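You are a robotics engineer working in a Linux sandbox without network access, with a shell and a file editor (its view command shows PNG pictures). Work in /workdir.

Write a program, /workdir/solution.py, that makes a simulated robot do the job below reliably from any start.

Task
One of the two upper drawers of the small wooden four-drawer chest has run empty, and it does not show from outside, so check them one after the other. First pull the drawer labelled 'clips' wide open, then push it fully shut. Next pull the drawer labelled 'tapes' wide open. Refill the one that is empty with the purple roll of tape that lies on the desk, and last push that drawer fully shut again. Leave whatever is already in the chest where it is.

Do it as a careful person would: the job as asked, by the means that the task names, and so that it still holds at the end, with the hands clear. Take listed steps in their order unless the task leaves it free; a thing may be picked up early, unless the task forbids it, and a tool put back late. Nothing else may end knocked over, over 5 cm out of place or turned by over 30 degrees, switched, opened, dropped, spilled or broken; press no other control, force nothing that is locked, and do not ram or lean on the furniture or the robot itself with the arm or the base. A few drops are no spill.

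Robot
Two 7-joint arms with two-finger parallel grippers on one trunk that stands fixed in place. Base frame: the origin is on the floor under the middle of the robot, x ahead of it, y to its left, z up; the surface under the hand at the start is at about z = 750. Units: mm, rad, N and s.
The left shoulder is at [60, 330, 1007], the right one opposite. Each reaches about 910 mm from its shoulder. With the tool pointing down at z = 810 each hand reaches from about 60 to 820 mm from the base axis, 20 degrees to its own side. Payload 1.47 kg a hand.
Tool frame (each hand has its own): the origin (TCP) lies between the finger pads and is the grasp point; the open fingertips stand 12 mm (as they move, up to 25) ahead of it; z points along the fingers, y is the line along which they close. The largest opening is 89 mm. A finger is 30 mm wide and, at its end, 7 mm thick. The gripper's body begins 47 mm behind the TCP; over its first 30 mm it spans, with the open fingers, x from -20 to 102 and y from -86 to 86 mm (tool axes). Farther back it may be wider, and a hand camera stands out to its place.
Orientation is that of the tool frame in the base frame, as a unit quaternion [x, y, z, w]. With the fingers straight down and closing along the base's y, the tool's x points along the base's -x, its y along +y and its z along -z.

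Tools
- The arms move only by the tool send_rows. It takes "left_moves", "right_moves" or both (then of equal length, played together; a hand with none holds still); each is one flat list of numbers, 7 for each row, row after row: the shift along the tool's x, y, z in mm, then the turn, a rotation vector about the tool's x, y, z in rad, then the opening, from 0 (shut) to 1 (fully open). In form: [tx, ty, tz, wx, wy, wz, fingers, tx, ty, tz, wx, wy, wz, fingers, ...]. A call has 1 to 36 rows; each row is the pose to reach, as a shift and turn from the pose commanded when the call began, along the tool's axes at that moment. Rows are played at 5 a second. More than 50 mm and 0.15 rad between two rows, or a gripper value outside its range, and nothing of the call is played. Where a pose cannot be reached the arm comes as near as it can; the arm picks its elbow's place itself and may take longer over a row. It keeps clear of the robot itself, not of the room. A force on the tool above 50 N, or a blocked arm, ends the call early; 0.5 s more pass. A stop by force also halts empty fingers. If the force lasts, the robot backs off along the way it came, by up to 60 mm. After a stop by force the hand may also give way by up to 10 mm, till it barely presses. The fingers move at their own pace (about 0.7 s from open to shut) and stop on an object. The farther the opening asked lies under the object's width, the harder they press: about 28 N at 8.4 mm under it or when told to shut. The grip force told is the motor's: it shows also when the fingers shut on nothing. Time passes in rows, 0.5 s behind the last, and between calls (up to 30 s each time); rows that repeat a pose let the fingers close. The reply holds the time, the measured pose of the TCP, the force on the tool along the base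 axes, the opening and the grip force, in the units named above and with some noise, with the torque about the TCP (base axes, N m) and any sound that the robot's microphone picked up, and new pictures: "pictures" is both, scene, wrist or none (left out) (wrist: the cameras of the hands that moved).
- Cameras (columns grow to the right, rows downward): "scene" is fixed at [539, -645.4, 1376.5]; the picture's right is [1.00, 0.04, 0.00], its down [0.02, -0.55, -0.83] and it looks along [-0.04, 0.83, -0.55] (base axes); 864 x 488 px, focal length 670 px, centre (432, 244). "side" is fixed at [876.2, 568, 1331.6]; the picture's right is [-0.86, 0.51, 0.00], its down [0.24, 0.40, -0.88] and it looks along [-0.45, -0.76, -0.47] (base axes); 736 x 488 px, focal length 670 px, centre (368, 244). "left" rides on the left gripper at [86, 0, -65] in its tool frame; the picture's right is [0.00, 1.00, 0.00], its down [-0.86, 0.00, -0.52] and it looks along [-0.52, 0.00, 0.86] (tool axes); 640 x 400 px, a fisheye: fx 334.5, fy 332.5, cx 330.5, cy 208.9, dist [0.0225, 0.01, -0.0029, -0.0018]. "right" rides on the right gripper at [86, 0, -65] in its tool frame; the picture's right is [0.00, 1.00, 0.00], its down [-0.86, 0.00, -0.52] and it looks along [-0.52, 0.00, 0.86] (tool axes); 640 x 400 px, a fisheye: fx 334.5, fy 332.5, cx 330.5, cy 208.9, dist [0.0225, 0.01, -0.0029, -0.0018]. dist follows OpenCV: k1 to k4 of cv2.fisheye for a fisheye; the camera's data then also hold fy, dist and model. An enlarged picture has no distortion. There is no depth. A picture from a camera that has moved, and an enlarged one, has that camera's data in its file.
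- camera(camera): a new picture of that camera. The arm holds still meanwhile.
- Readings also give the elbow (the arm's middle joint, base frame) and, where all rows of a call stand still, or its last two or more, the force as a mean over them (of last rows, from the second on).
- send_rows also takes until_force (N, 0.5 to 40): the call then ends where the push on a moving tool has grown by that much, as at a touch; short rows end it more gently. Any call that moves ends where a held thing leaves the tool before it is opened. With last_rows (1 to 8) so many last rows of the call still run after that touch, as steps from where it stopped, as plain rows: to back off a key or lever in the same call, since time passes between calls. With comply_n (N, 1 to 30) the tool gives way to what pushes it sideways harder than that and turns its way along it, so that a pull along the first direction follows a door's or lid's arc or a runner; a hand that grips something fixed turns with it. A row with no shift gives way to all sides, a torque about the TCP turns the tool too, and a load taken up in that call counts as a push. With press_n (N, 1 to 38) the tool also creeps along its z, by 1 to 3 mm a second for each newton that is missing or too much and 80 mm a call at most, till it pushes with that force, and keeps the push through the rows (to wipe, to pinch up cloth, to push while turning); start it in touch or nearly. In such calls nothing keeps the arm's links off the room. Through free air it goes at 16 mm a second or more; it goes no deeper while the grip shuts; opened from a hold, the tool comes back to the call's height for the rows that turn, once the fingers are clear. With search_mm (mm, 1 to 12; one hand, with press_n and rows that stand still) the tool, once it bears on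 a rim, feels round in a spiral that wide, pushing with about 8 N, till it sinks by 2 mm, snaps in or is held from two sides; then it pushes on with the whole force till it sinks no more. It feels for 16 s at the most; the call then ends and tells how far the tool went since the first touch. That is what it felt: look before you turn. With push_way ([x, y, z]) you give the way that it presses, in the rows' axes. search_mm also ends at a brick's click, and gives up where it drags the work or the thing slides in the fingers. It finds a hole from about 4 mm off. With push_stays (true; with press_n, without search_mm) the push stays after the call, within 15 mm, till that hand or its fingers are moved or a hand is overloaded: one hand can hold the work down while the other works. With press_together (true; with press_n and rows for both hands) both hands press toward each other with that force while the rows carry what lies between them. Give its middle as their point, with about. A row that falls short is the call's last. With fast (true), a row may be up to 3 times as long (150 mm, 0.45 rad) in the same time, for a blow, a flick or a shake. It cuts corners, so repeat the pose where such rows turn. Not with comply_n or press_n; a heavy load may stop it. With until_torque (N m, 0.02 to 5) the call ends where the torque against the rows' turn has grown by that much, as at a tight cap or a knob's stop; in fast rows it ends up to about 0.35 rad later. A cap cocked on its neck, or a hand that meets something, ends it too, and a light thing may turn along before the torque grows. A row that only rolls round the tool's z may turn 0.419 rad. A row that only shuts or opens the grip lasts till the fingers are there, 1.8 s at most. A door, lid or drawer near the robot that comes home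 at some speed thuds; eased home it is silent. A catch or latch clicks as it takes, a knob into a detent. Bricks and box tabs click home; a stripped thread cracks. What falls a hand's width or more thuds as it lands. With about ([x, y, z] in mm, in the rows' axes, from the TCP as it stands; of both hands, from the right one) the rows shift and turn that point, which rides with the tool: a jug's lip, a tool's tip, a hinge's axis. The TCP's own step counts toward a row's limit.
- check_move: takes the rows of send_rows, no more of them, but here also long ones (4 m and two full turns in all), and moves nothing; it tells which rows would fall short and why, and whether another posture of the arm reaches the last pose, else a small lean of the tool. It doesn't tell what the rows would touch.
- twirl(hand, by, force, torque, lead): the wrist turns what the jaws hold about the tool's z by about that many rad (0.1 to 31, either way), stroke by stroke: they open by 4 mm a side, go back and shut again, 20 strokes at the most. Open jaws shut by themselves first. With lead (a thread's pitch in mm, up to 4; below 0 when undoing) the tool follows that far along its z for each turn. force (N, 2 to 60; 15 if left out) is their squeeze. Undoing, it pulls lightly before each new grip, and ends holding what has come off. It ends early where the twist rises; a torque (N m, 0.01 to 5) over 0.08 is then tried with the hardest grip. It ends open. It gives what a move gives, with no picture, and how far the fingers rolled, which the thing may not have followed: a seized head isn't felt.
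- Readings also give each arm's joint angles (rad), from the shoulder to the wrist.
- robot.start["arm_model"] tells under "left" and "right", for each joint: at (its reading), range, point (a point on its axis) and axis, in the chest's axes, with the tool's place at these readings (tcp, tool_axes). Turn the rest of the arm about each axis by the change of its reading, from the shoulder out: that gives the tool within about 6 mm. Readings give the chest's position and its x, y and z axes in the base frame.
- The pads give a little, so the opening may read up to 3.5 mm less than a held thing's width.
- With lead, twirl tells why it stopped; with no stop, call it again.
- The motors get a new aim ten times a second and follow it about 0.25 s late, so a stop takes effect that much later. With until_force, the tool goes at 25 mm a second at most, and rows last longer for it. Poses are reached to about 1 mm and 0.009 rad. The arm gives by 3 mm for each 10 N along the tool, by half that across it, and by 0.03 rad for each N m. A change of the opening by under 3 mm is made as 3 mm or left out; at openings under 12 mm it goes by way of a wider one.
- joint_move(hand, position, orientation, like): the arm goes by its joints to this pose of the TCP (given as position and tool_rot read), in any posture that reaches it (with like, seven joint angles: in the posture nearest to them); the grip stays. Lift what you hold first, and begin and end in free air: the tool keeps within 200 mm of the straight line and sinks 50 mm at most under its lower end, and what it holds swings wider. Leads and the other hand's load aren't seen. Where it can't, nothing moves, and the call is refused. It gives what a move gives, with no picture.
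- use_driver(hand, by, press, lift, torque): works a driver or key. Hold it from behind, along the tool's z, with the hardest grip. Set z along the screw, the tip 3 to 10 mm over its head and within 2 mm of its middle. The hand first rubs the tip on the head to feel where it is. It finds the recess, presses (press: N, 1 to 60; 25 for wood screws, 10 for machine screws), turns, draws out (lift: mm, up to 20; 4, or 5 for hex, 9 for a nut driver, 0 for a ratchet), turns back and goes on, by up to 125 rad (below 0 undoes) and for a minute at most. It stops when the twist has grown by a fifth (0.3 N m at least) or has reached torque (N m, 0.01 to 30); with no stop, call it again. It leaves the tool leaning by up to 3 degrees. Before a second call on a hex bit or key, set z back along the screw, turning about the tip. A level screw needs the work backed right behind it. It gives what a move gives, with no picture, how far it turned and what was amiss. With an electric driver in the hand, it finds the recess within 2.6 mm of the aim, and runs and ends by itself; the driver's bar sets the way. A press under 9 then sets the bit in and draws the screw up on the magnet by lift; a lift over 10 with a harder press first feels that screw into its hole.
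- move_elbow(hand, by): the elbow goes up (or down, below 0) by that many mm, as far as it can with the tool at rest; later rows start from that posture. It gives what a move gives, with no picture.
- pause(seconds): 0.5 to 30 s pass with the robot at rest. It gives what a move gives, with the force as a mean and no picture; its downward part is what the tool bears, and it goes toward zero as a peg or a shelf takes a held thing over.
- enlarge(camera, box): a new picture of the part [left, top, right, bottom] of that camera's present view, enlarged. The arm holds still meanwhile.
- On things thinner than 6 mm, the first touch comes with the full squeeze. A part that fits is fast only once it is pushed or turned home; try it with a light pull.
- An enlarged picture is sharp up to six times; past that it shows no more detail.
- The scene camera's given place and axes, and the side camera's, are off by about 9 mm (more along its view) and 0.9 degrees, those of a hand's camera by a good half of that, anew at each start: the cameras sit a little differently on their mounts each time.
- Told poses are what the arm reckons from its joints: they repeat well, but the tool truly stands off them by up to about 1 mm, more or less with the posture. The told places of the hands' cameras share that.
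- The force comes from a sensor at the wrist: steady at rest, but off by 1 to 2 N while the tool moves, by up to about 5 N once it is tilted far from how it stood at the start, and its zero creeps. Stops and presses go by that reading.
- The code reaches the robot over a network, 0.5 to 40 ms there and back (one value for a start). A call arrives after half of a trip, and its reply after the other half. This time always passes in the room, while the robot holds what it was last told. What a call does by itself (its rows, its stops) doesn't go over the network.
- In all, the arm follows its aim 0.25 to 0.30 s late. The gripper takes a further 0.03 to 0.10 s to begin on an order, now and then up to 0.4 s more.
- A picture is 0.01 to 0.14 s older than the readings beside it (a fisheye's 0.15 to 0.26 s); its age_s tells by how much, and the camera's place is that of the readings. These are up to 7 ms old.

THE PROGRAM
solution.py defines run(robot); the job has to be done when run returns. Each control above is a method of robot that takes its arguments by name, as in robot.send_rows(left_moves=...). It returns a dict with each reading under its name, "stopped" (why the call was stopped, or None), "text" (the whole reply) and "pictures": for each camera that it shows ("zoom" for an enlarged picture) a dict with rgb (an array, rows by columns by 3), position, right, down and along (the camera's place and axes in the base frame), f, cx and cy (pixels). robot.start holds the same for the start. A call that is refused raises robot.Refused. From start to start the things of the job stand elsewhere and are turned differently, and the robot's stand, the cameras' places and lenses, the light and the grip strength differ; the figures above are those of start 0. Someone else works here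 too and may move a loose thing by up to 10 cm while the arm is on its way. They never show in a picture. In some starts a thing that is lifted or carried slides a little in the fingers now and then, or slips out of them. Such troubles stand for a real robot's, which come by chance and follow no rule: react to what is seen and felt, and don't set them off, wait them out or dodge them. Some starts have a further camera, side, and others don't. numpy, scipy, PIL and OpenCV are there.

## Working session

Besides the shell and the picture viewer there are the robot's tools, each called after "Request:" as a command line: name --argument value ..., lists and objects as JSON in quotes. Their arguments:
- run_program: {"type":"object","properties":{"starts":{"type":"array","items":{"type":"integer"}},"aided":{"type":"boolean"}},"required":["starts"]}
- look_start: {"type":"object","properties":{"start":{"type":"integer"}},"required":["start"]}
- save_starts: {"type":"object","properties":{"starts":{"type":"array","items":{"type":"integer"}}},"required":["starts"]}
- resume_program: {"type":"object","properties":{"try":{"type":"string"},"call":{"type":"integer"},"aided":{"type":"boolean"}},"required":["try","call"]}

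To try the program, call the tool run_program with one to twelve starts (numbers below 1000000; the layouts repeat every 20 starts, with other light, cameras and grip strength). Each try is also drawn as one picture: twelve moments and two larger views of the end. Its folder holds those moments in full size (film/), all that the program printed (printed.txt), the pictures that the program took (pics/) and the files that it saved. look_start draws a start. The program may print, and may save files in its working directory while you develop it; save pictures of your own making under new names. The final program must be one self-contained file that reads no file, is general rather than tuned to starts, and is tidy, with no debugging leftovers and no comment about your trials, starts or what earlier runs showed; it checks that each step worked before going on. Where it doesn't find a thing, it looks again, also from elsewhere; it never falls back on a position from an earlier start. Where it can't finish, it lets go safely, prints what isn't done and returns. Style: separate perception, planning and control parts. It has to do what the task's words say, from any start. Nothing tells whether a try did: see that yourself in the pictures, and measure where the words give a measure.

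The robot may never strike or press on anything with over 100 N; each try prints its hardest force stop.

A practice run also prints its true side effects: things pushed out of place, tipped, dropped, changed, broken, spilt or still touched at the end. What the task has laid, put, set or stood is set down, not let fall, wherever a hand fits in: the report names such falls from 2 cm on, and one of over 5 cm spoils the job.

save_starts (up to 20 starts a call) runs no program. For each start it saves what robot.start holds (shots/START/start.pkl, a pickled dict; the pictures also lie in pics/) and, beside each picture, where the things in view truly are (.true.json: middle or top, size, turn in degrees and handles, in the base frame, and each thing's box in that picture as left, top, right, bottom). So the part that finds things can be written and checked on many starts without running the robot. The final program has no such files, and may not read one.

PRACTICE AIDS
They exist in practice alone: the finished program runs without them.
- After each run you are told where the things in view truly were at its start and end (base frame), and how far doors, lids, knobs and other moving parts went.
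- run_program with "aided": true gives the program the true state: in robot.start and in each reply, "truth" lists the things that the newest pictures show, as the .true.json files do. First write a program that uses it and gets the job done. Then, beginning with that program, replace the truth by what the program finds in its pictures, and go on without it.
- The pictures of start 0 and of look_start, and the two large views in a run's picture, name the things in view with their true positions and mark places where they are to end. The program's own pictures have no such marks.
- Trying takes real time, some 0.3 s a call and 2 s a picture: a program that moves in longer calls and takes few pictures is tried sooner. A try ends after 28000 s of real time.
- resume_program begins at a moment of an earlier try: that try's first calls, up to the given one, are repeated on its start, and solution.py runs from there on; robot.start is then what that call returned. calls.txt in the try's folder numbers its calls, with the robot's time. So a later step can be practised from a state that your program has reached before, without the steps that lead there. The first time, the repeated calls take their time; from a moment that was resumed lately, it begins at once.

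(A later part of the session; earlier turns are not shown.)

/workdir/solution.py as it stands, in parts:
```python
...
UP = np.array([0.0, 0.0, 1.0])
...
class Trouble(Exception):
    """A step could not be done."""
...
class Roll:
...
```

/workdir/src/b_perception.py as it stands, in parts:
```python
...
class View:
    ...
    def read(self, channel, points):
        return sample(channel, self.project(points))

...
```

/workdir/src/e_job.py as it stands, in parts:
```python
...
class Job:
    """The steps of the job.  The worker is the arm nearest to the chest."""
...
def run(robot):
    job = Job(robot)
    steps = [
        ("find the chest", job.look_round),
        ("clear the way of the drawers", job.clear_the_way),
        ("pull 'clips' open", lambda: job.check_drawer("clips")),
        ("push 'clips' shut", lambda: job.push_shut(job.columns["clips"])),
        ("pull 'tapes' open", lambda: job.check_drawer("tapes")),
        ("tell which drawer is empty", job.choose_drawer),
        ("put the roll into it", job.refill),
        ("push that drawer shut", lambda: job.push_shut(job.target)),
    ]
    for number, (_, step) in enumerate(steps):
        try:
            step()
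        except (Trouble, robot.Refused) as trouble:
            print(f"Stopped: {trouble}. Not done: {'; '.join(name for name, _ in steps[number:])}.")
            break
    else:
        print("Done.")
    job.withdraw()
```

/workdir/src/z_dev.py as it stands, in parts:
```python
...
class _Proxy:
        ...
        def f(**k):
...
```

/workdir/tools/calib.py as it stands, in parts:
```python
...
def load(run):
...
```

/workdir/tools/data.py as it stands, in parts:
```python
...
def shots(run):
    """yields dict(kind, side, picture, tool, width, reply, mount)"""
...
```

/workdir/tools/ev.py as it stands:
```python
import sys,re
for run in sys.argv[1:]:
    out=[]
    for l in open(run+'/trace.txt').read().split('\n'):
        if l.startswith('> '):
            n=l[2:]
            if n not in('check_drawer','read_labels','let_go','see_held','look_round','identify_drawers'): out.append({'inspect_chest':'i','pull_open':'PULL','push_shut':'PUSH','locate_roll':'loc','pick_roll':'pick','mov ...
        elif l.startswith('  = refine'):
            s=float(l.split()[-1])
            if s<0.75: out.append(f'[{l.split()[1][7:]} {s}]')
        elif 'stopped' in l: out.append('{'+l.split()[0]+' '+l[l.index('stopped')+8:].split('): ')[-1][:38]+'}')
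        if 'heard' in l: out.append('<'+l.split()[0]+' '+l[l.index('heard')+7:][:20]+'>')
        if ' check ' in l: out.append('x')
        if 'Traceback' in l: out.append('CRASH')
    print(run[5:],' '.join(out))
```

Request:
run_program --starts '[203,214,217,204,209,211,218,216,208,206]' --aided true

```text
start 203: the program ran to its end; ended at 134 s after 100 calls; force stops 0; side effects: none; picture: runs/015_start203/film.png
truly, at the start (base frame, mm): 'clips' drawer middle [701.0, -90.0, 817.0], slid to 0.0 (shut 0.0, open 90.0); 'tapes' drawer middle [701.0, -21.0, 817.0], slid to 0.0 (shut 0.0, open 90.0); plum washi tape middle [557.0, -32.0, 758.0], turned -140.0 degrees; 'tapes' drawer top [709.0, -21.0, 805.0], turned -90.0 degrees; eraser middle [500.0, -200.0, 756.0], turned -90.0 degrees; misspelt label middle [645.0, -240.0, 750.0], turned -66.0 degrees
truly, at the end (base frame, mm): 'clips' drawer middle [708.0, -90.0, 817.0], slid to 0.0 (shut 0.0, open 90.0); 'tapes' drawer middle [708.0, -21.0, 817.0], slid to -0.0 (shut 0.0, open 90.0); plum washi tape middle [707.0, -22.0, 813.0], turned -167.0 degrees; 'tapes' drawer top [716.0, -21.0, 805.0], turned -90.0 degrees; rose pen cap middle [302.0, 790.0, 756.0], turned -90.0 degrees; rose brush pen middle [378.0, 790.0, 755.0], turned -90.0 degrees
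truly, parts that move: 'clips' drawer slides from 0 (shut) to 90 (open) mm: 0 at the start, 0 to 89.9 on the way, 0 at the end; 'tapes' drawer slides from 0 (shut) to 90 (open) mm: 0 at the start, 0 to 89.6 on the way, -0 at the end; 'spare' drawer slides from 0 (shut) to 90 (open) mm: 0 at the start, 0 to 0 on the way, 0 at the end; label printer's power key slides from 0 (shut) to 2 (open) mm: -0 at the start, -0 to -0 on the way, -0 at the end; 'erasers' drawer slides from 0 (shut) to 90 (open) mm: 0 at the start, 0 to 0 on the way, 0 at the end; print key slides from 0 (shut) to 2 (open) mm: -0 at the start, -0 to -0 on the way, -0 at the end; cassette flap turns from 0 (shut) to 110 (open) degrees: -0 at the start, -0 to -0 on the way, -0 at the end; binder clip lever turns from 0 (shut) to 67 (open) degrees: -0 at the start, -0 to -0 on the way, -0 at the end
Done.

start 214: the program ran to its end; ended at 130 s after 100 calls; force stops 0; side effects: none; picture: runs/015_start214/film.png
truly, at the start (base frame, mm): 'clips' drawer middle [751.0, -139.0, 817.0], slid to 0.0 (shut 0.0, open 90.0); 'tapes' drawer middle [751.0, -70.0, 817.0], slid to 0.0 (shut 0.0, open 90.0); plum washi tape middle [551.0, -54.0, 758.0], turned -159.0 degrees
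truly, at the end (base frame, mm): 'clips' drawer middle [757.0, -140.0, 817.0], slid to 0.0 (shut 0.0, open 90.0); 'tapes' drawer middle [757.0, -71.0, 817.0], slid to -0.0 (shut 0.0, open 90.0); plum washi tape middle [754.0, -71.0, 813.0], turned 168.0 degrees; rose pen cap middle [352.0, 740.0, 756.0], turned -90.0 degrees; rose brush pen middle [428.0, 740.0, 755.0], turned -90.0 degrees
truly, parts that move: 'clips' drawer slides from 0 (shut) to 90 (open) mm: 0 at the start, 0 to 90 on the way, 0 at the end; 'tapes' drawer slides from 0 (shut) to 90 (open) mm: 0 at the start, 0 to 89.9 on the way, -0 at the end; 'spare' drawer slides from 0 (shut) to 90 (open) mm: 0 at the start, 0 to 0 on the way, 0 at the end; label printer's power key slides from 0 (shut) to 2 (open) mm: -0 at the start, -0 to -0 on the way, -0 at the end; 'erasers' drawer slides from 0 (shut) to 90 (open) mm: 0 at the start, 0 to 0 on the way, 0 at the end; print key slides from 0 (shut) to 2 (open) mm: -0 at the start, -0 to -0 on the way, -0 at the end; cassette flap turns from 0 (shut) to 110 (open) degrees: -0 at the start, -0 to -0 on the way, -0 at the end; binder clip lever turns from 0 (shut) to 68 (open) degrees: 31.4 at the start, 31.4 to 31.4 on the way, 31.4 at the end
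Done.

start 217: the program ran to its end; ended at 103 s after 73 calls; force stops 0; side effects: none; picture: runs/015_start217/film.png
truly, at the start (base frame, mm): 'clips' drawer middle [751.0, -140.0, 817.0], slid to 0.0 (shut 0.0, open 90.0); 'tapes' drawer middle [751.0, -71.0, 817.0], slid to 0.0 (shut 0.0, open 90.0); plum washi tape middle [560.0, -16.0, 758.0], turned 170.0 degrees; 'tapes' drawer top [759.0, -71.0, 805.0], turned -90.0 degrees; eraser middle [550.0, -250.0, 756.0], turned -90.0 degrees; misspelt label middle [695.0, -290.0, 750.0], turned -66.0 degrees
truly, at the end (base frame, mm): 'clips' drawer middle [756.0, -141.0, 817.0], slid to 0.0 (shut 0.0, open 90.0); 'tapes' drawer middle [755.0, -72.0, 817.0], slid to -0.0 (shut 0.0, open 90.0); plum washi tape middle [753.0, -73.0, 813.0], turned 147.0 degrees; 'tapes' drawer top [763.0, -72.0, 805.0], turned -89.0 degrees; rose pen cap middle [352.0, 740.0, 756.0], turned -90.0 degrees; rose brush pen middle [428.0, 740.0, 755.0], turned -90.0 degrees
truly, parts that move: 'clips' drawer slides from 0 (shut) to 90 (open) mm: 0 at the start, 0 to 90 on the way, 0 at the end; 'tapes' drawer slides from 0 (shut) to 90 (open) mm: 0 at the start, 0 to 90 on the way, -0 at the end; 'spare' drawer slides from 0 (shut) to 90 (open) mm: 0 at the start, 0 to 0 on the way, 0 at the end; label printer's power key slides from 0 (shut) to 2 (open) mm: -0 at the start, -0 to -0 on the way, -0 at the end; 'erasers' drawer slides from 0 (shut) to 90 (open) mm: 0 at the start, 0 to 0.1 on the way, 0 at the end; print key slides from 0 (shut) to 2 (open) mm: -0 at the start, -0 to -0 on the way, -0 at the end; cassette flap turns from 0 (shut) to 110 (open) degrees: -0 at the start, -0 to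 -0 on the way, -0 at the end; binder clip lever turns from 0 (shut) to 67 (open) degrees: -0 at the start, -0 to -0 on the way, -0 at the end
Done.

start 204: the program ran to its end; ended at 143 s after 102 calls; force stops 0; side effects: none; picture: runs/015_start204/film.png
truly, at the start (base frame, mm): 'clips' drawer middle [751.0, -140.0, 817.0], slid to 0.0 (shut 0.0, open 90.0); 'tapes' drawer middle [751.0, -71.0, 817.0], slid to 0.0 (shut 0.0, open 90.0); plum washi tape middle [538.0, 185.0, 758.0], turned 161.0 degrees; 'tapes' drawer top [759.0, -71.0, 805.0], turned -90.0 degrees; eraser middle [550.0, -250.0, 756.0], turned -90.0 degrees
truly, at the end (base frame, mm): 'clips' drawer middle [756.0, -140.0, 817.0], slid to 0.1 (shut 0.0, open 90.0); 'tapes' drawer middle [756.0, -71.0, 817.0], slid to -0.0 (shut 0.0, open 90.0); plum washi tape middle [752.0, -70.0, 813.0], turned 132.0 degrees; 'tapes' drawer top [763.0, -71.0, 805.0], turned -90.0 degrees; rose pen cap middle [352.0, 740.0, 756.0], turned -90.0 degrees; rose brush pen middle [428.0, 740.0, 755.0], turned -90.0 degrees
truly, parts that move: 'clips' drawer slides from 0 (shut) to 90 (open) mm: 0 at the start, 0 to 90 on the way, 0.1 at the end; 'tapes' drawer slides from 0 (shut) to 90 (open) mm: 0 at the start, 0 to 89.7 on the way, -0 at the end; 'spare' drawer slides from 0 (shut) to 90 (open) mm: 0 at the start, 0 to 0 on the way, 0 at the end; label printer's power key slides from 0 (shut) to 2 (open) mm: -0 at the start, -0 to -0 on the way, -0 at the end; 'erasers' drawer slides from 0 (shut) to 90 (open) mm: 0 at the start, 0 to 0 on the way, 0 at the end; print key slides from 0 (shut) to 2 (open) mm: -0 at the start, -0 to -0 on the way, -0 at the end; cassette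 flap turns from 0 (shut) to 110 (open) degrees: -0 at the start, -0 to -0 on the way, -0 at the end; planner cover turns from 0 (shut) to 180 (open) degrees: 177.9 at the start, 177.9 to 177.9 on the way, 177.9 at the end
Done.

start 209: the program ran to its end; ended at 145 s after 106 calls; force stops 0; side effects: none; picture: runs/015_start209/film.png
truly, at the start (base frame, mm): 'clips' drawer middle [701.0, -139.0, 817.0], slid to 0.0 (shut 0.0, open 90.0); 'tapes' drawer middle [701.0, -70.0, 817.0], slid to 0.0 (shut 0.0, open 90.0); plum washi tape middle [448.0, 284.0, 758.0], turned 52.0 degrees; eraser middle [500.0, -250.0, 756.0], turned -90.0 degrees
truly, at the end (base frame, mm): 'clips' drawer middle [707.0, -140.0, 817.0], slid to 0.1 (shut 0.0, open 90.0); 'tapes' drawer middle [707.0, -71.0, 817.0], slid to -0.0 (shut 0.0, open 90.0); plum washi tape middle [704.0, -70.0, 813.0], turned 24.0 degrees; rose pen cap middle [302.0, 740.0, 756.0], turned -90.0 degrees; rose brush pen middle [378.0, 740.0, 755.0], turned -90.0 degrees
truly, parts that move: 'clips' drawer slides from 0 (shut) to 90 (open) mm: 0 at the start, 0 to 90 on the way, 0.1 at the end; 'tapes' drawer slides from 0 (shut) to 90 (open) mm: 0 at the start, 0 to 90 on the way, -0 at the end; 'spare' drawer slides from 0 (shut) to 90 (open) mm: 0 at the start, 0 to 0 on the way, 0 at the end; label printer's power key slides from 0 (shut) to 2 (open) mm: -0 at the start, -0 to -0 on the way, -0 at the end; 'erasers' drawer slides from 0 (shut) to 90 (open) mm: 0 at the start, 0 to 0.1 on the way, 0 at the end; print key slides from 0 (shut) to 2 (open) mm: -0 at the start, -0 to -0 on the way, -0 at the end; cassette flap turns from 0 (shut) to 110 (open) degrees: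 -0 at the start, -0 to -0 on the way, -0 at the end; planner cover turns from 0 (shut) to 180 (open) degrees: 177.9 at the start, 177.9 to 177.9 on the way, 177.9 at the end
Done.

start 211: the program ran to its end; ended at 151 s after 106 calls; force stops 0; side effects: none; picture: runs/015_start211/film.png
truly, at the start (base frame, mm): 'clips' drawer middle [751.0, -140.0, 817.0], slid to 0.0 (shut 0.0, open 90.0); 'tapes' drawer middle [751.0, -71.0, 817.0], slid to 0.0 (shut 0.0, open 90.0); plum washi tape middle [524.0, 292.0, 758.0], turned -157.0 degrees; 'tapes' drawer top [759.0, -71.0, 805.0], turned -90.0 degrees
truly, at the end (base frame, mm): 'clips' drawer middle [756.0, -140.0, 817.0], slid to 0.1 (shut 0.0, open 90.0); 'tapes' drawer middle [756.0, -71.0, 817.0], slid to -0.0 (shut 0.0, open 90.0); plum washi tape middle [753.0, -71.0, 813.0], turned 168.0 degrees; 'tapes' drawer top [764.0, -71.0, 805.0], turned -90.0 degrees; rose pen cap middle [352.0, 740.0, 756.0], turned -90.0 degrees
truly, parts that move: 'clips' drawer slides from 0 (shut) to 90 (open) mm: 0 at the start, 0 to 90 on the way, 0.1 at the end; 'tapes' drawer slides from 0 (shut) to 90 (open) mm: 0 at the start, 0 to 90 on the way, -0 at the end; 'spare' drawer slides from 0 (shut) to 90 (open) mm: 0 at the start, 0 to 0 on the way, 0 at the end; label printer's power key slides from 0 (shut) to 2 (open) mm: -0 at the start, -0 to -0 on the way, -0 at the end; 'erasers' drawer slides from 0 (shut) to 90 (open) mm: 0 at the start, 0 to 0 on the way, 0 at the end; print key slides from 0 (shut) to 2 (open) mm: -0 at the start, -0 to -0 on the way, -0 at the end; cassette flap turns from 0 (shut) to 110 (open) degrees: -0 at the start, -0 to -0 on the way, -0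 at the end; planner cover turns from 0 (shut) to 180 (open) degrees: 177.9 at the start, 177.9 to 177.9 on the way, 177.9 at the end
Done.

start 218: the program ran to its end; ended at 148 s after 109 calls; force stops 0; side effects: none; picture: runs/015_start218/film.png
truly, at the start (base frame, mm): 'clips' drawer middle [801.0, -90.0, 817.0], slid to 0.0 (shut 0.0, open 90.0); 'tapes' drawer middle [801.0, -21.0, 817.0], slid to 0.0 (shut 0.0, open 90.0); plum washi tape middle [620.0, 329.0, 758.0], turned -63.0 degrees; 'tapes' drawer top [809.0, -21.0, 805.0], turned -90.0 degrees; eraser middle [600.0, -200.0, 756.0], turned -90.0 degrees
truly, at the end (base frame, mm): 'clips' drawer middle [804.0, -90.0, 817.0], slid to 0.1 (shut 0.0, open 90.0); 'tapes' drawer middle [804.0, -21.0, 817.0], slid to 0.0 (shut 0.0, open 90.0); plum washi tape middle [801.0, -20.0, 813.0], turned -96.0 degrees; 'tapes' drawer top [811.0, -21.0, 805.0], turned -90.0 degrees
truly, parts that move: 'clips' drawer slides from 0 (shut) to 90 (open) mm: 0 at the start, 0 to 90 on the way, 0.1 at the end; 'tapes' drawer slides from 0 (shut) to 90 (open) mm: 0 at the start, 0 to 89.9 on the way, 0 at the end; 'spare' drawer slides from 0 (shut) to 90 (open) mm: 0 at the start, 0 to 0 on the way, 0 at the end; label printer's power key slides from 0 (shut) to 2 (open) mm: -0 at the start, -0 to -0 on the way, -0 at the end; 'erasers' drawer slides from 0 (shut) to 90 (open) mm: 0 at the start, 0 to 0 on the way, 0 at the end; print key slides from 0 (shut) to 2 (open) mm: -0 at the start, -0 to -0 on the way, -0 at the end; cassette flap turns from 0 (shut) to 110 (open) degrees: -0 at the start, -0 to -0 on the way, -0 at the end; planner cover turns from 0 (shut) to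 180 (open) degrees: 177.9 at the start, 177.9 to 177.9 on the way, 177.9 at the end
Done.

start 216: the program ran to its end; ended at 145 s after 106 calls; force stops 0; side effects: none; picture: runs/015_start216/film.png
truly, at the start (base frame, mm): 'clips' drawer middle [801.0, -189.0, 817.0], slid to 0.0 (shut 0.0, open 90.0); 'tapes' drawer middle [801.0, -120.0, 817.0], slid to 0.0 (shut 0.0, open 90.0); plum washi tape middle [667.0, 20.0, 758.0], turned -127.0 degrees; 'tapes' drawer top [809.0, -120.0, 805.0], turned -90.0 degrees
truly, at the end (base frame, mm): 'clips' drawer middle [805.0, -189.0, 817.0], slid to 0.0 (shut 0.0, open 90.0); 'tapes' drawer middle [805.0, -120.0, 817.0], slid to -0.0 (shut 0.0, open 90.0); plum washi tape middle [804.0, -120.0, 813.0], turned -160.0 degrees; 'tapes' drawer top [813.0, -121.0, 805.0], turned -90.0 degrees; rose pen cap middle [402.0, 690.0, 756.0], turned -90.0 degrees; rose brush pen middle [478.0, 690.0, 755.0], turned -90.0 degrees
truly, parts that move: 'clips' drawer slides from 0 (shut) to 90 (open) mm: 0 at the start, 0 to 90 on the way, 0 at the end; 'tapes' drawer slides from 0 (shut) to 90 (open) mm: 0 at the start, 0 to 90 on the way, -0 at the end; 'spare' drawer slides from 0 (shut) to 90 (open) mm: 0 at the start, 0 to 0 on the way, 0 at the end; 'erasers' drawer slides from 0 (shut) to 90 (open) mm: 0 at the start, 0 to 0 on the way, 0 at the end; label printer's power key slides from 0 (shut) to 2 (open) mm: -0 at the start, -0 to -0 on the way, -0 at the end; print key slides from 0 (shut) to 2 (open) mm: -0 at the start, -0 to -0 on the way, -0 at the end; cassette flap turns from 0 (shut) to 110 (open) degrees: -0 at the start, -0 to -0 on the way, -0 at the end; binder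 clip lever turns from 0 (shut) to 68 (open) degrees: 31.4 at the start, 31.4 to 31.4 on the way, 31.4 at the end
Done.

start 208: the program ran to its end; ended at 117 s after 88 calls; force stops 0; side effects: none; picture: runs/015_start208/film.png
truly, at the start (base frame, mm): 'clips' drawer middle [701.0, -139.0, 817.0], slid to 0.0 (shut 0.0, open 90.0); 'tapes' drawer middle [701.0, -70.0, 817.0], slid to 0.0 (shut 0.0, open 90.0); plum washi tape middle [350.0, 265.0, 758.0], turned 54.0 degrees; 'tapes' drawer top [709.0, -70.0, 805.0], turned -90.0 degrees; eraser middle [500.0, -250.0, 756.0], turned -90.0 degrees
truly, at the end (base frame, mm): 'clips' drawer middle [705.0, -140.0, 817.0], slid to 0.0 (shut 0.0, open 90.0); 'tapes' drawer middle [705.0, -71.0, 817.0], slid to -0.0 (shut 0.0, open 90.0); plum washi tape middle [701.0, -69.0, 813.0], turned 33.0 degrees; 'tapes' drawer top [713.0, -71.0, 805.0], turned -90.0 degrees; rose pen cap middle [302.0, 740.0, 756.0], turned -90.0 degrees; rose brush pen middle [378.0, 740.0, 755.0], turned -90.0 degrees
truly, parts that move: 'clips' drawer slides from 0 (shut) to 90 (open) mm: 0 at the start, 0 to 89.8 on the way, 0 at the end; 'tapes' drawer slides from 0 (shut) to 90 (open) mm: 0 at the start, 0 to 89.7 on the way, -0 at the end; 'spare' drawer slides from 0 (shut) to 90 (open) mm: 0 at the start, 0 to 0 on the way, 0 at the end; label printer's power key slides from 0 (shut) to 2 (open) mm: -0 at the start, -0 to -0 on the way, -0 at the end; 'erasers' drawer slides from 0 (shut) to 90 (open) mm: 0 at the start, 0 to 0 on the way, 0 at the end; print key slides from 0 (shut) to 2 (open) mm: -0 at the start, -0 to -0 on the way, -0 at the end; cassette flap turns from 0 (shut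) to 110 (open) degrees: -0 at the start, -0 to -0 on the way, -0 at the end; binder clip lever turns from 0 (shut) to 67 (open) degrees: -0 at the start, -0 to 32.9 on the way, 32.9 at the end
Done.

start 206: the program ran to its end; ended at 103 s after 73 calls; force stops 0; side effects: none; picture: runs/015_start206/film.png
truly, at the start (base frame, mm): 'clips' drawer middle [751.0, -90.0, 817.0], slid to 0.0 (shut 0.0, open 90.0); 'tapes' drawer middle [751.0, -21.0, 817.0], slid to 0.0 (shut 0.0, open 90.0); plum washi tape middle [430.0, 217.0, 758.0], turned 63.0 degrees; 'tapes' drawer top [759.0, -21.0, 805.0], turned -90.0 degrees; eraser middle [550.0, -200.0, 756.0], turned -90.0 degrees
truly, at the end (base frame, mm): 'clips' drawer middle [757.0, -89.0, 817.0], slid to 0.0 (shut 0.0, open 90.0); 'tapes' drawer middle [758.0, -20.0, 817.0], slid to -0.0 (shut 0.0, open 90.0); plum washi tape middle [755.0, -20.0, 813.0], turned 35.0 degrees; 'tapes' drawer top [765.0, -20.0, 805.0], turned -90.0 degrees; rose pen cap middle [352.0, 790.0, 756.0], turned -90.0 degrees; rose brush pen middle [428.0, 790.0, 755.0], turned -90.0 degrees
truly, parts that move: 'clips' drawer slides from 0 (shut) to 90 (open) mm: 0 at the start, 0 to 90 on the way, 0 at the end; 'tapes' drawer slides from 0 (shut) to 90 (open) mm: 0 at the start, 0 to 89.9 on the way, -0 at the end; 'spare' drawer slides from 0 (shut) to 90 (open) mm: 0 at the start, 0 to 0 on the way, 0 at the end; label printer's power key slides from 0 (shut) to 2 (open) mm: -0 at the start, -0 to -0 on the way, -0 at the end; 'erasers' drawer slides from 0 (shut) to 90 (open) mm: 0 at the start, 0 to 0.1 on the way, 0.1 at the end; print key slides from 0 (shut) to 2 (open) mm: -0 at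 the start, -0 to -0 on the way, -0 at the end; cassette flap turns from 0 (shut) to 110 (open) degrees: -0 at the start, -0 to -0 on the way, -0 at the end; binder clip lever turns from 0 (shut) to 67 (open) degrees: -0 at the start, -0 to -0 on the way, -0 at the end
Done.
```

```bash
cd /workdir && python3 tools/ev.py runs/015_*; cat > tools/clip.py <<'E'
exec(open('tools/data.py').read())
ims=[]
for run in sys.argv[1:]:
    L=pickle.load(open(f'{run}/log.pkl','rb')); n=0
    for e in L:
        if e[0]=='fn': continue
        for t in e[2].get('truth',[]):
            if 'clip' in t['name'] and "'clips'" not in t['name']: print(run[9:],n,e[0],t['name'],t.get('centre'),t.get('now'),t.get('tilt'))
        n+=1
    sh=[s for s in shots(run) if 'filled_share' in [f[0] for f in s.get('fns',[])]][0]
    ims.append(cv2.resize(sh['picture']['rgb'][40:240,230:430],None,fx=2,fy=2,interpolation=cv2.INTER_CUBIC))
cv2.imwrite('m.png',np.hstack(ims)[...,::-1])
E
python3 tools/clip.py runs/015_start{208,214,206} | head -30
```

```text
015_start203 i clr loc move pick desk [roll 0.74] loc i PULL i PUSH <#49 thud> i PULL i choose_drawer refill loc deliver pick in i PUSH i withdraw
015_start204 i clr loc move pick [roll 0.0] loc i PULL i PUSH i PULL i choose_drawer refill loc deliver pick in i PUSH <#95 thud> i withdraw
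015_start206 i clr PULL i PUSH <#22 thud> i PULL i choose_drawer refill loc deliver pick in i PUSH i withdraw
015_start208 i clr PULL i PUSH <#22 thud> i PULL i choose_drawer refill loc deliver pick [roll 0.12] loc deliver pick in i PUSH i withdraw
015_start209 i clr loc move pick desk loc i PULL i PUSH i PULL i choose_drawer refill loc deliver pick in i PUSH i withdraw
015_start211 i clr loc move pick desk loc i PULL i PUSH <#55 thud> i PULL i choose_drawer refill loc deliver pick in i PUSH i withdraw
015_start214 i clr loc move pick desk [roll 0.7] loc i PULL i PUSH <#49 thud> i PULL i choose_drawer refill loc deliver pick in i PUSH <#93 thud> i withdraw
015_start216 i clr loc move pick desk loc i PULL i PUSH <#55 thud> i PULL i choose_drawer refill loc deliver pick in i PUSH <#99 thud> i withdraw
015_start217 i clr PULL i PUSH i PULL i choose_drawer refill loc deliver pick in i PUSH i withdraw
015_start218 i clr loc move pick desk loc i PULL i PUSH i PULL i choose_drawer refill loc deliver x x x pick in i PUSH i withdraw
start208 18 camera binder clip lever [591.0, -139.0, 815.0] -0.0 None
start208 18 camera wire binder clip [604.0, -139.0, 807.0] None 0
start208 19 check_move binder clip lever [591.0, -139.0, 815.0] -0.0 None
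start208 19 check_move wire binder clip [604.0, -139.0, 807.0] None 0
start208 20 send_rows binder clip lever [591.0, -139.0, 815.0] -0.0 None
start208 20 send_rows wire binder clip [604.0, -139.0, 807.0] None 0
start208 21 send_rows binder clip lever [676.0, -140.0, 815.0] -0.0 None
start208 21 send_rows wire binder clip [690.0, -140.0, 807.0] None 0
start208 22 send_rows binder clip lever [682.0, -140.0, 815.0] -0.0 None
start208 22 send_rows wire binder clip [696.0, -140.0, 807.0] None 0
start208 23 send_rows binder clip lever [682.0, -140.0, 815.0] -0.0 None
start208 23 send_rows wire binder clip [696.0, -140.0, 807.0] None 0
start208 24 check_move binder clip lever [682.0, -140.0, 815.0] -0.0 None
start208 24 check_move wire binder clip [696.0, -140.0, 807.0] None 0
start208 25 send_rows binder clip lever [682.0, -140.0, 815.0] -0.0 None
start208 25 send_rows wire binder clip [696.0, -140.0, 807.0] None 0
start208 26 pause binder clip lever [682.0, -140.0, 815.0] -0.0 None
start208 26 pause wire binder clip [696.0, -140.0, 807.0] None 0
start208 60 send_rows binder clip lever [751.0, 481.0, 765.0] 32.9 None
start208 61 send_rows binder clip lever [751.0, 481.0, 765.0] 32.9 None
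start208 62 pause binder clip lever [751.0, 481.0, 765.0] 32.9 None
start208 63 camera binder clip lever [751.0, 481.0, 765.0] 32.9 None
start208 64 send_rows binder clip lever [751.0, 481.0, 765.0] 32.9 None
start208 65 send_rows binder clip lever [751.0, 481.0, 765.0] 32.9 None
start208 66 send_rows binder clip lever [751.0, 481.0, 765.0] 32.9 None
start214 6 camera binder clip lever [916.0, 222.0, 765.0] 31.4 None
start214 7 enlarge binder clip lever [916.0, 222.0, 765.0] 31.4 None
start214 8 check_move binder clip lever [916.0, 222.0, 765.0] 31.4 None
start214 34 camera binder clip lever [916.0, 222.0, 765.0] 31.4 None
start214 35 check_move binder clip lever [916.0, 222.0, 765.0] 31.4 None
```

View /workdir/m.png

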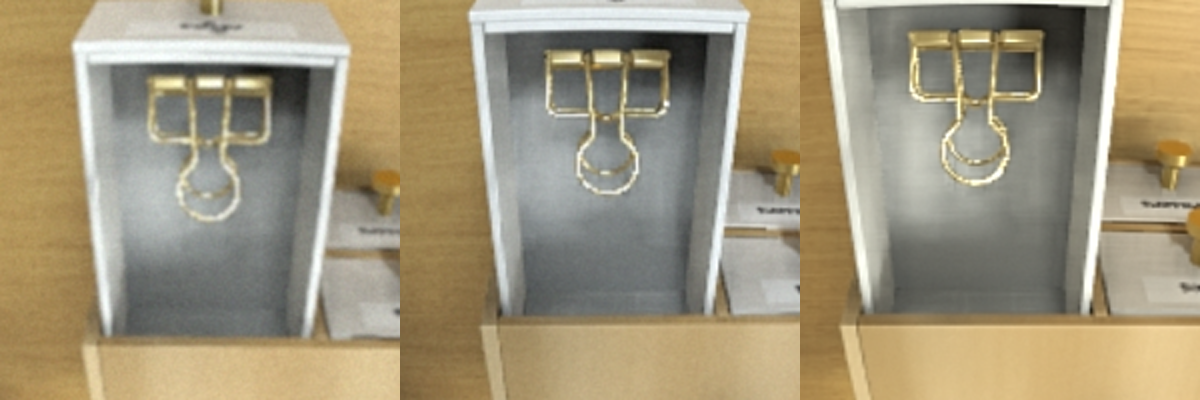

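```bash
cd /workdir && python3 - <<'E'
import json,glob
for f in sorted(glob.glob('shots/8/pics/*.true.json')):
    t=json.load(open(f)); t=t if isinstance(t,list) else t.get('things',t)
    print(f,[(x.get('centre'),x.get('now')) for x in t if 'lever' in x['name']])
e=open('src/e_job.py').read()
e=e.replace("        except (Trouble, robot.Refused) as trouble:\n","        except Exception as trouble:  # whatever stops the job, the hands must still let go safely\n")
open('src/e_job.py','w').write(e)
E
cat > src/y_rare.py <<'E'


def _mode(job):
    t = [t for t in job.robot.start["truth"] if t["name"].startswith("plum")][0]["centre"]
    return {445: "swap", 464: "raise_roll", 381: "raise_knob", 419: "right", 429: "hidden"}[round(t[0])]
_id, _in, _cd, _lr = Job.identify_drawers, Job.set_in_drawer, Job.choose_drawer, Job.look_round
def _identify(self):
    _id(self)
    if _mode(self) == "swap": self.columns = {k: 1 - v for k, v in self.columns.items()}
def _set(self, delivery):
    if _mode(self) == "raise_roll": raise ValueError("test")
    return _in(self, delivery)
def _choose(self):
    if _mode(self) == "right": self.filled = {"clips": 0.0, "tapes": 0.2}
    _cd(self)
_glide, _search = glide, search_chest
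def _look(self):
    global glide, search_chest
    glide, search_chest = _glide, _search
    if _mode(self) == "raise_knob":
        def glide(*a): raise Trouble("test")
    if _mode(self) == "hidden":
        n = [0]
        def search_chest(*a):
            n[0] += 1
            return (None, 0.0) if n[0] <= 4 else _search(*a)
    _lr(self)
    if _mode(self) == "hidden": self.roll = Roll(np.array([520.0, -330.0, 757.5]), UP)
Job.identify_drawers, Job.set_in_drawer, Job.choose_drawer, Job.look_round = _identify, _set, _choose, _look
E
cat src/[a-e]_*.py src/y_rare.py src/z_dev.py > solution.py
```

```text
shots/8/pics/000_left.true.json []
shots/8/pics/000_right.true.json []
shots/8/pics/000_scene.true.json []
shots/8/pics/000_side.true.json []
```

Request:
run_program --starts '[0,1,2,10,19]' --aided true

```text
start 0: the program ran to its end; ended at 130 s after 93 calls; force stops 0; side effects: none; picture: runs/016_start0/film.png
truly, at the start (base frame, mm): 'clips' drawer middle [751.0, -139.0, 817.0], slid to 0.0 (shut 0.0, open 90.0); 'tapes' drawer middle [751.0, -70.0, 817.0], slid to 0.0 (shut 0.0, open 90.0); plum washi tape middle [445.0, 101.0, 758.0], turned 88.0 degrees; 'tapes' drawer top [759.0, -70.0, 805.0], turned -90.0 degrees; eraser middle [550.0, -250.0, 756.0], turned -90.0 degrees
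truly, at the end (base frame, mm): 'clips' drawer middle [757.0, -139.0, 817.0], slid to 0.0 (shut 0.0, open 90.0); 'tapes' drawer middle [759.0, -70.0, 817.0], slid to -0.0 (shut 0.0, open 90.0); plum washi tape middle [757.0, -69.0, 813.0], turned 54.0 degrees; 'tapes' drawer top [766.0, -70.0, 805.0], turned -91.0 degrees; rose pen cap middle [352.0, 740.0, 756.0], turned -90.0 degrees; rose brush pen middle [428.0, 740.0, 755.0], turned -90.0 degrees
truly, parts that move: 'clips' drawer slides from 0 (shut) to 90 (open) mm: 0 at the start, 0 to 90 on the way, 0 at the end; 'tapes' drawer slides from 0 (shut) to 90 (open) mm: 0 at the start, 0 to 90 on the way, -0 at the end; 'spare' drawer slides from 0 (shut) to 90 (open) mm: 0 at the start, 0 to 0 on the way, 0 at the end; label printer's power key slides from 0 (shut) to 2 (open) mm: -0 at the start, -0 to -0 on the way, -0 at the end; 'erasers' drawer slides from 0 (shut) to 90 (open) mm: 0 at the start, 0 to 0 on the way, 0 at the end; print key slides from 0 (shut) to 2 (open) mm: -0 at the start, -0 to -0 on the way, -0 at the end; cassette flap turns from 0 (shut) to 110 (open) degrees: -0 at the start, -0 to -0 on the way, -0 at the end; binder clip lever turns from 0 (shut) to 67 (open) degrees: -0 at the start, -0 to -0 on the way, -0 at the end
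Done.

start 1: the program ran to its end; ended at 80 s after 59 calls; force stops 0; side effects: none; picture: runs/016_start1/film.png
truly, at the start (base frame, mm): 'clips' drawer middle [751.0, -140.0, 817.0], slid to 0.0 (shut 0.0, open 90.0); 'tapes' drawer middle [751.0, -71.0, 817.0], slid to 0.0 (shut 0.0, open 90.0); plum washi tape middle [464.0, 154.0, 758.0], turned 170.0 degrees; 'tapes' drawer top [759.0, -71.0, 805.0], turned -90.0 degrees; eraser middle [550.0, -250.0, 756.0], turned -90.0 degrees
truly, at the end (base frame, mm): 'clips' drawer middle [754.0, -141.0, 817.0], slid to 0.0 (shut 0.0, open 90.0); 'tapes' drawer middle [663.0, -74.0, 817.0], slid to 90.0 (shut 0.0, open 90.0); plum washi tape middle [467.0, 153.0, 758.0], turned 170.0 degrees; 'tapes' drawer top [671.0, -73.0, 805.0], turned -89.0 degrees; rose pen cap middle [352.0, 740.0, 756.0], turned -90.0 degrees; rose brush pen middle [428.0, 740.0, 755.0], turned -90.0 degrees
truly, parts that move: 'clips' drawer slides from 0 (shut) to 90 (open) mm: 0 at the start, 0 to 90 on the way, 0 at the end; 'tapes' drawer slides from 0 (shut) to 90 (open) mm: 0 at the start, 0 to 90 on the way, 90 at the end; 'spare' drawer slides from 0 (shut) to 90 (open) mm: 0 at the start, 0 to 0 on the way, 0 at the end; label printer's power key slides from 0 (shut) to 2 (open) mm: -0 at the start, -0 to -0 on the way, -0 at the end; 'erasers' drawer slides from 0 (shut) to 90 (open) mm: 0 at the start, 0 to 0 on the way, 0 at the end; print key slides from 0 (shut) to 2 (open) mm: -0 at the start, -0 to -0 on the way, -0 at the end; cassette flap turns from 0 (shut) to 110 (open) degrees: -0 at the start, -0 to -0 on the way, -0 at the end; binder clip lever turns from 0 (shut) to 67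 (open) degrees: -0 at the start, -0 to -0 on the way, -0 at the end
Stopped: test. Not done: put the roll into it; push that drawer shut.

start 2: the program ran to its end; ended at 23 s after 15 calls; force stops 0; side effects: none; picture: runs/016_start2/film.png
truly, at the start (base frame, mm): 'clips' drawer middle [701.0, -140.0, 817.0], slid to 0.0 (shut 0.0, open 90.0); 'tapes' drawer middle [701.0, -71.0, 817.0], slid to 0.0 (shut 0.0, open 90.0); plum washi tape middle [381.0, 113.0, 758.0], turned -97.0 degrees; eraser middle [500.0, -250.0, 756.0], turned -90.0 degrees
truly, at the end (base frame, mm): 'clips' drawer middle [701.0, -140.0, 817.0], slid to 0.0 (shut 0.0, open 90.0); 'tapes' drawer middle [701.0, -71.0, 817.0], slid to 0.0 (shut 0.0, open 90.0); plum washi tape middle [381.0, 113.0, 758.0], turned -97.0 degrees; rose pen cap middle [302.0, 740.0, 756.0], turned -90.0 degrees; rose brush pen middle [378.0, 740.0, 755.0], turned -90.0 degrees
truly, parts that move: 'clips' drawer slides from 0 (shut) to 90 (open) mm: 0 at the start, 0 to 0 on the way, 0 at the end; 'tapes' drawer slides from 0 (shut) to 90 (open) mm: 0 at the start, 0 to 0 on the way, 0 at the end; 'spare' drawer slides from 0 (shut) to 90 (open) mm: 0 at the start, 0 to 0 on the way, 0 at the end; label printer's power key slides from 0 (shut) to 2 (open) mm: -0 at the start, -0 to -0 on the way, -0 at the end; 'erasers' drawer slides from 0 (shut) to 90 (open) mm: 0 at the start, 0 to 0 on the way, 0 at the end; print key slides from 0 (shut) to 2 (open) mm: -0 at the start, -0 to -0 on the way, -0 at the end; cassette flap turns from 0 (shut) to 110 (open) degrees: -0 at the start, -0 to -0 on the way, -0 at the end
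Stopped: test. Not done: pull 'clips' open; push 'clips' shut; pull 'tapes' open; tell which drawer is empty; put the roll into it; push that drawer shut.

start 10: the program ran to its end; ended at 481 s after 394 calls; force stops 0; side effects: none; picture: runs/016_start10/film.png
truly, at the start (base frame, mm): 'clips' drawer middle [701.0, -90.0, 817.0], slid to 0.0 (shut 0.0, open 90.0); 'tapes' drawer middle [701.0, -21.0, 817.0], slid to 0.0 (shut 0.0, open 90.0); plum washi tape middle [419.0, -19.0, 758.0], turned 143.0 degrees; 'tapes' drawer top [709.0, -21.0, 805.0], turned -90.0 degrees; eraser middle [500.0, -200.0, 756.0], turned -90.0 degrees; misspelt label middle [645.0, -240.0, 750.0], turned -66.0 degrees; label printer's power key middle [716.0, -234.0, 788.0], slid to -0.0 (shut 0.0, open 2.0); print key middle [716.0, -282.0, 788.0], slid to -0.0 (shut 0.0, open 2.0); 'spare' drawer middle [701.0, -90.0, 770.0], slid to 0.0 (shut 0.0, open 90.0); small drawer chest middle [711.0, -55.0, 799.0], turned -90.0 degrees; bookmark ribbon middle [669.0, 361.0, 751.0], its own corners [[702.0, 366.0, 756.0], [700.0, 374.0, 756.0], [636.0, 356.0, 750.0], [639.0, 348.0, 750.0]], 100% lying open
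truly, at the end (base frame, mm): 'clips' drawer middle [627.0, -91.0, 817.0], slid to 81.8 (shut 0.0, open 90.0); 'tapes' drawer middle [708.0, -21.0, 817.0], slid to 0.0 (shut 0.0, open 90.0); plum washi tape middle [381.0, 10.0, 758.0], turned 150.0 degrees; 'tapes' drawer top [716.0, -21.0, 805.0], turned -89.0 degrees; rose pen cap middle [302.0, 790.0, 756.0], turned -90.0 degrees; rose brush pen middle [378.0, 790.0, 755.0], turned -90.0 degrees
truly, parts that move: 'clips' drawer slides from 0 (shut) to 90 (open) mm: 0 at the start, 0 to 90 on the way, 81.8 at the end; 'tapes' drawer slides from 0 (shut) to 90 (open) mm: 0 at the start, 0 to 90 on the way, 0 at the end; label printer's power key slides from 0 (shut) to 2 (open) mm: -0 at the start, -0 to -0 on the way, -0 at the end; print key slides from 0 (shut) to 2 (open) mm: -0 at the start, -0 to -0 on the way, -0 at the end; 'spare' drawer slides from 0 (shut) to 90 (open) mm: 0 at the start, 0 to 0 on the way, 0 at the end; 'erasers' drawer slides from 0 (shut) to 90 (open) mm: 0 at the start, 0 to 0 on the way, 0 at the end; cassette flap turns from 0 (shut) to 110 (open) degrees: -0 at the start, -0 to -0 on the way, -0 at the end; binder clip lever turns from 0 (shut) to 67 (open) degrees: -0 at the start, -0 to -0 on the way, -0 at the end
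Stopped: the roll doesn't get into the drawer. Not done: put the roll into it; push that drawer shut.

start 19: the program ran to its end; ended at 131 s after 103 calls; force stops 0; side effects: none; picture: runs/016_start19/film.png
truly, at the start (base frame, mm): 'clips' drawer middle [751.0, -140.0, 817.0], slid to 0.0 (shut 0.0, open 90.0); 'tapes' drawer middle [751.0, -71.0, 817.0], slid to 0.0 (shut 0.0, open 90.0); plum washi tape middle [429.0, 20.0, 758.0], turned 20.0 degrees; eraser middle [550.0, -250.0, 756.0], turned -90.0 degrees; misspelt label middle [695.0, -290.0, 750.0], turned -66.0 degrees
truly, at the end (base frame, mm): 'clips' drawer middle [755.0, -140.0, 817.0], slid to 0.0 (shut 0.0, open 90.0); 'tapes' drawer middle [755.0, -71.0, 817.0], slid to -0.0 (shut 0.0, open 90.0); plum washi tape middle [751.0, -69.0, 813.0], turned -64.0 degrees; rose pen cap middle [352.0, 740.0, 756.0], turned -90.0 degrees; rose brush pen middle [428.0, 740.0, 755.0], turned -90.0 degrees
truly, parts that move: 'clips' drawer slides from 0 (shut) to 90 (open) mm: 0 at the start, 0 to 90 on the way, 0 at the end; 'tapes' drawer slides from 0 (shut) to 90 (open) mm: 0 at the start, 0 to 90 on the way, -0 at the end; 'spare' drawer slides from 0 (shut) to 90 (open) mm: 0 at the start, 0 to 0 on the way, 0 at the end; 'erasers' drawer slides from 0 (shut) to 90 (open) mm: 0 at the start, 0 to 0 on the way, 0 at the end; label printer's power key slides from 0 (shut) to 2 (open) mm: -0 at the start, -0 to -0 on the way, -0 at the end; print key slides from 0 (shut) to 2 (open) mm: -0 at the start, -0 to -0 on the way, -0 at the end; cassette flap turns from 0 (shut) to 110 (open) degrees: -0 at the start, -0 to -0 on the way, -0 at the end; binder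 clip lever turns from 0 (shut) to 67 (open) degrees: -0 at the start, -0 to -0 on the way, -0 at the end
Done.
```

```bash
cd /workdir && ls && wc -l src/*.py && python3 tools/ev.py runs/016_start10 | head -120
```

```text
fallback_v1.py
m.png
mk.sh
pics
runs
shots
solution.py
src
src_v1
start0
tools
view
  205 src/a_head.py
  467 src/b_perception.py
  258 src/c_planning.py
  125 src/d_control.py
  341 src/e_job.py
   17 src/y_drop.py
   19 src/y_place.py
   29 src/y_rare.py
   49 src/z_dev.py
 1510 total
016_start10 i clr PULL i PUSH i PULL i choose_drawer PUSH i PULL i refill loc deliver pick [roll 0.02] loc deliver pick in {#91 the force on the tool changed by as mu} [chest 0.74] {#96 the force on the tool changed by as mu} [chest 0.67] {#101 the force on the tool changed by as mu} desk [roll 0.66] i [roll 0.27] loc deliver pick [roll 0.74] in {#130 the force on the tool changed by as mu} [chest 0.69] {#135 the force on the tool changed by as mu} [chest 0.64] {#140 the force on the tool changed by as mu} desk [roll 0.64] i [roll 0.23] loc deliver pick in {#169 the force on the tool changed by as mu} {#174 the force on the tool changed by as mu} {#179 the force on the tool changed by as mu} desk [roll 0.65] i [roll 0.68] loc [roll 0.3] deliver pick in {#216 the force on the tool changed by as mu} {#221 the force on the tool changed by as mu} {#226 the force on the tool changed by as mu} desk [roll 0.67] i [roll 0.65] loc [roll 0.22] deliver pick in {#263 the force on the tool changed by as mu} {#268 the force on the tool changed by as mu} {#273 the force on the tool changed by as mu} desk [roll 0.68] i [roll 0.25] loc deliver pick in {#302 the force on the tool changed by as mu} {#307 the force on the tool changed by as mu} {#312 the force on the tool changed by as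 mu} desk [roll 0.64] i [roll 0.62] loc [roll 0.5] deliver move pick [roll 0.27] loc [roll 0.35] deliver pick in {#360 the force on the tool changed by as mu} {#365 the force on the tool changed by as mu} {#370 the force on the tool changed by as mu} desk [roll 0.69] i [roll 0.67] loc [roll 0.47] [roll 0.47] deliver move pick withdraw
```

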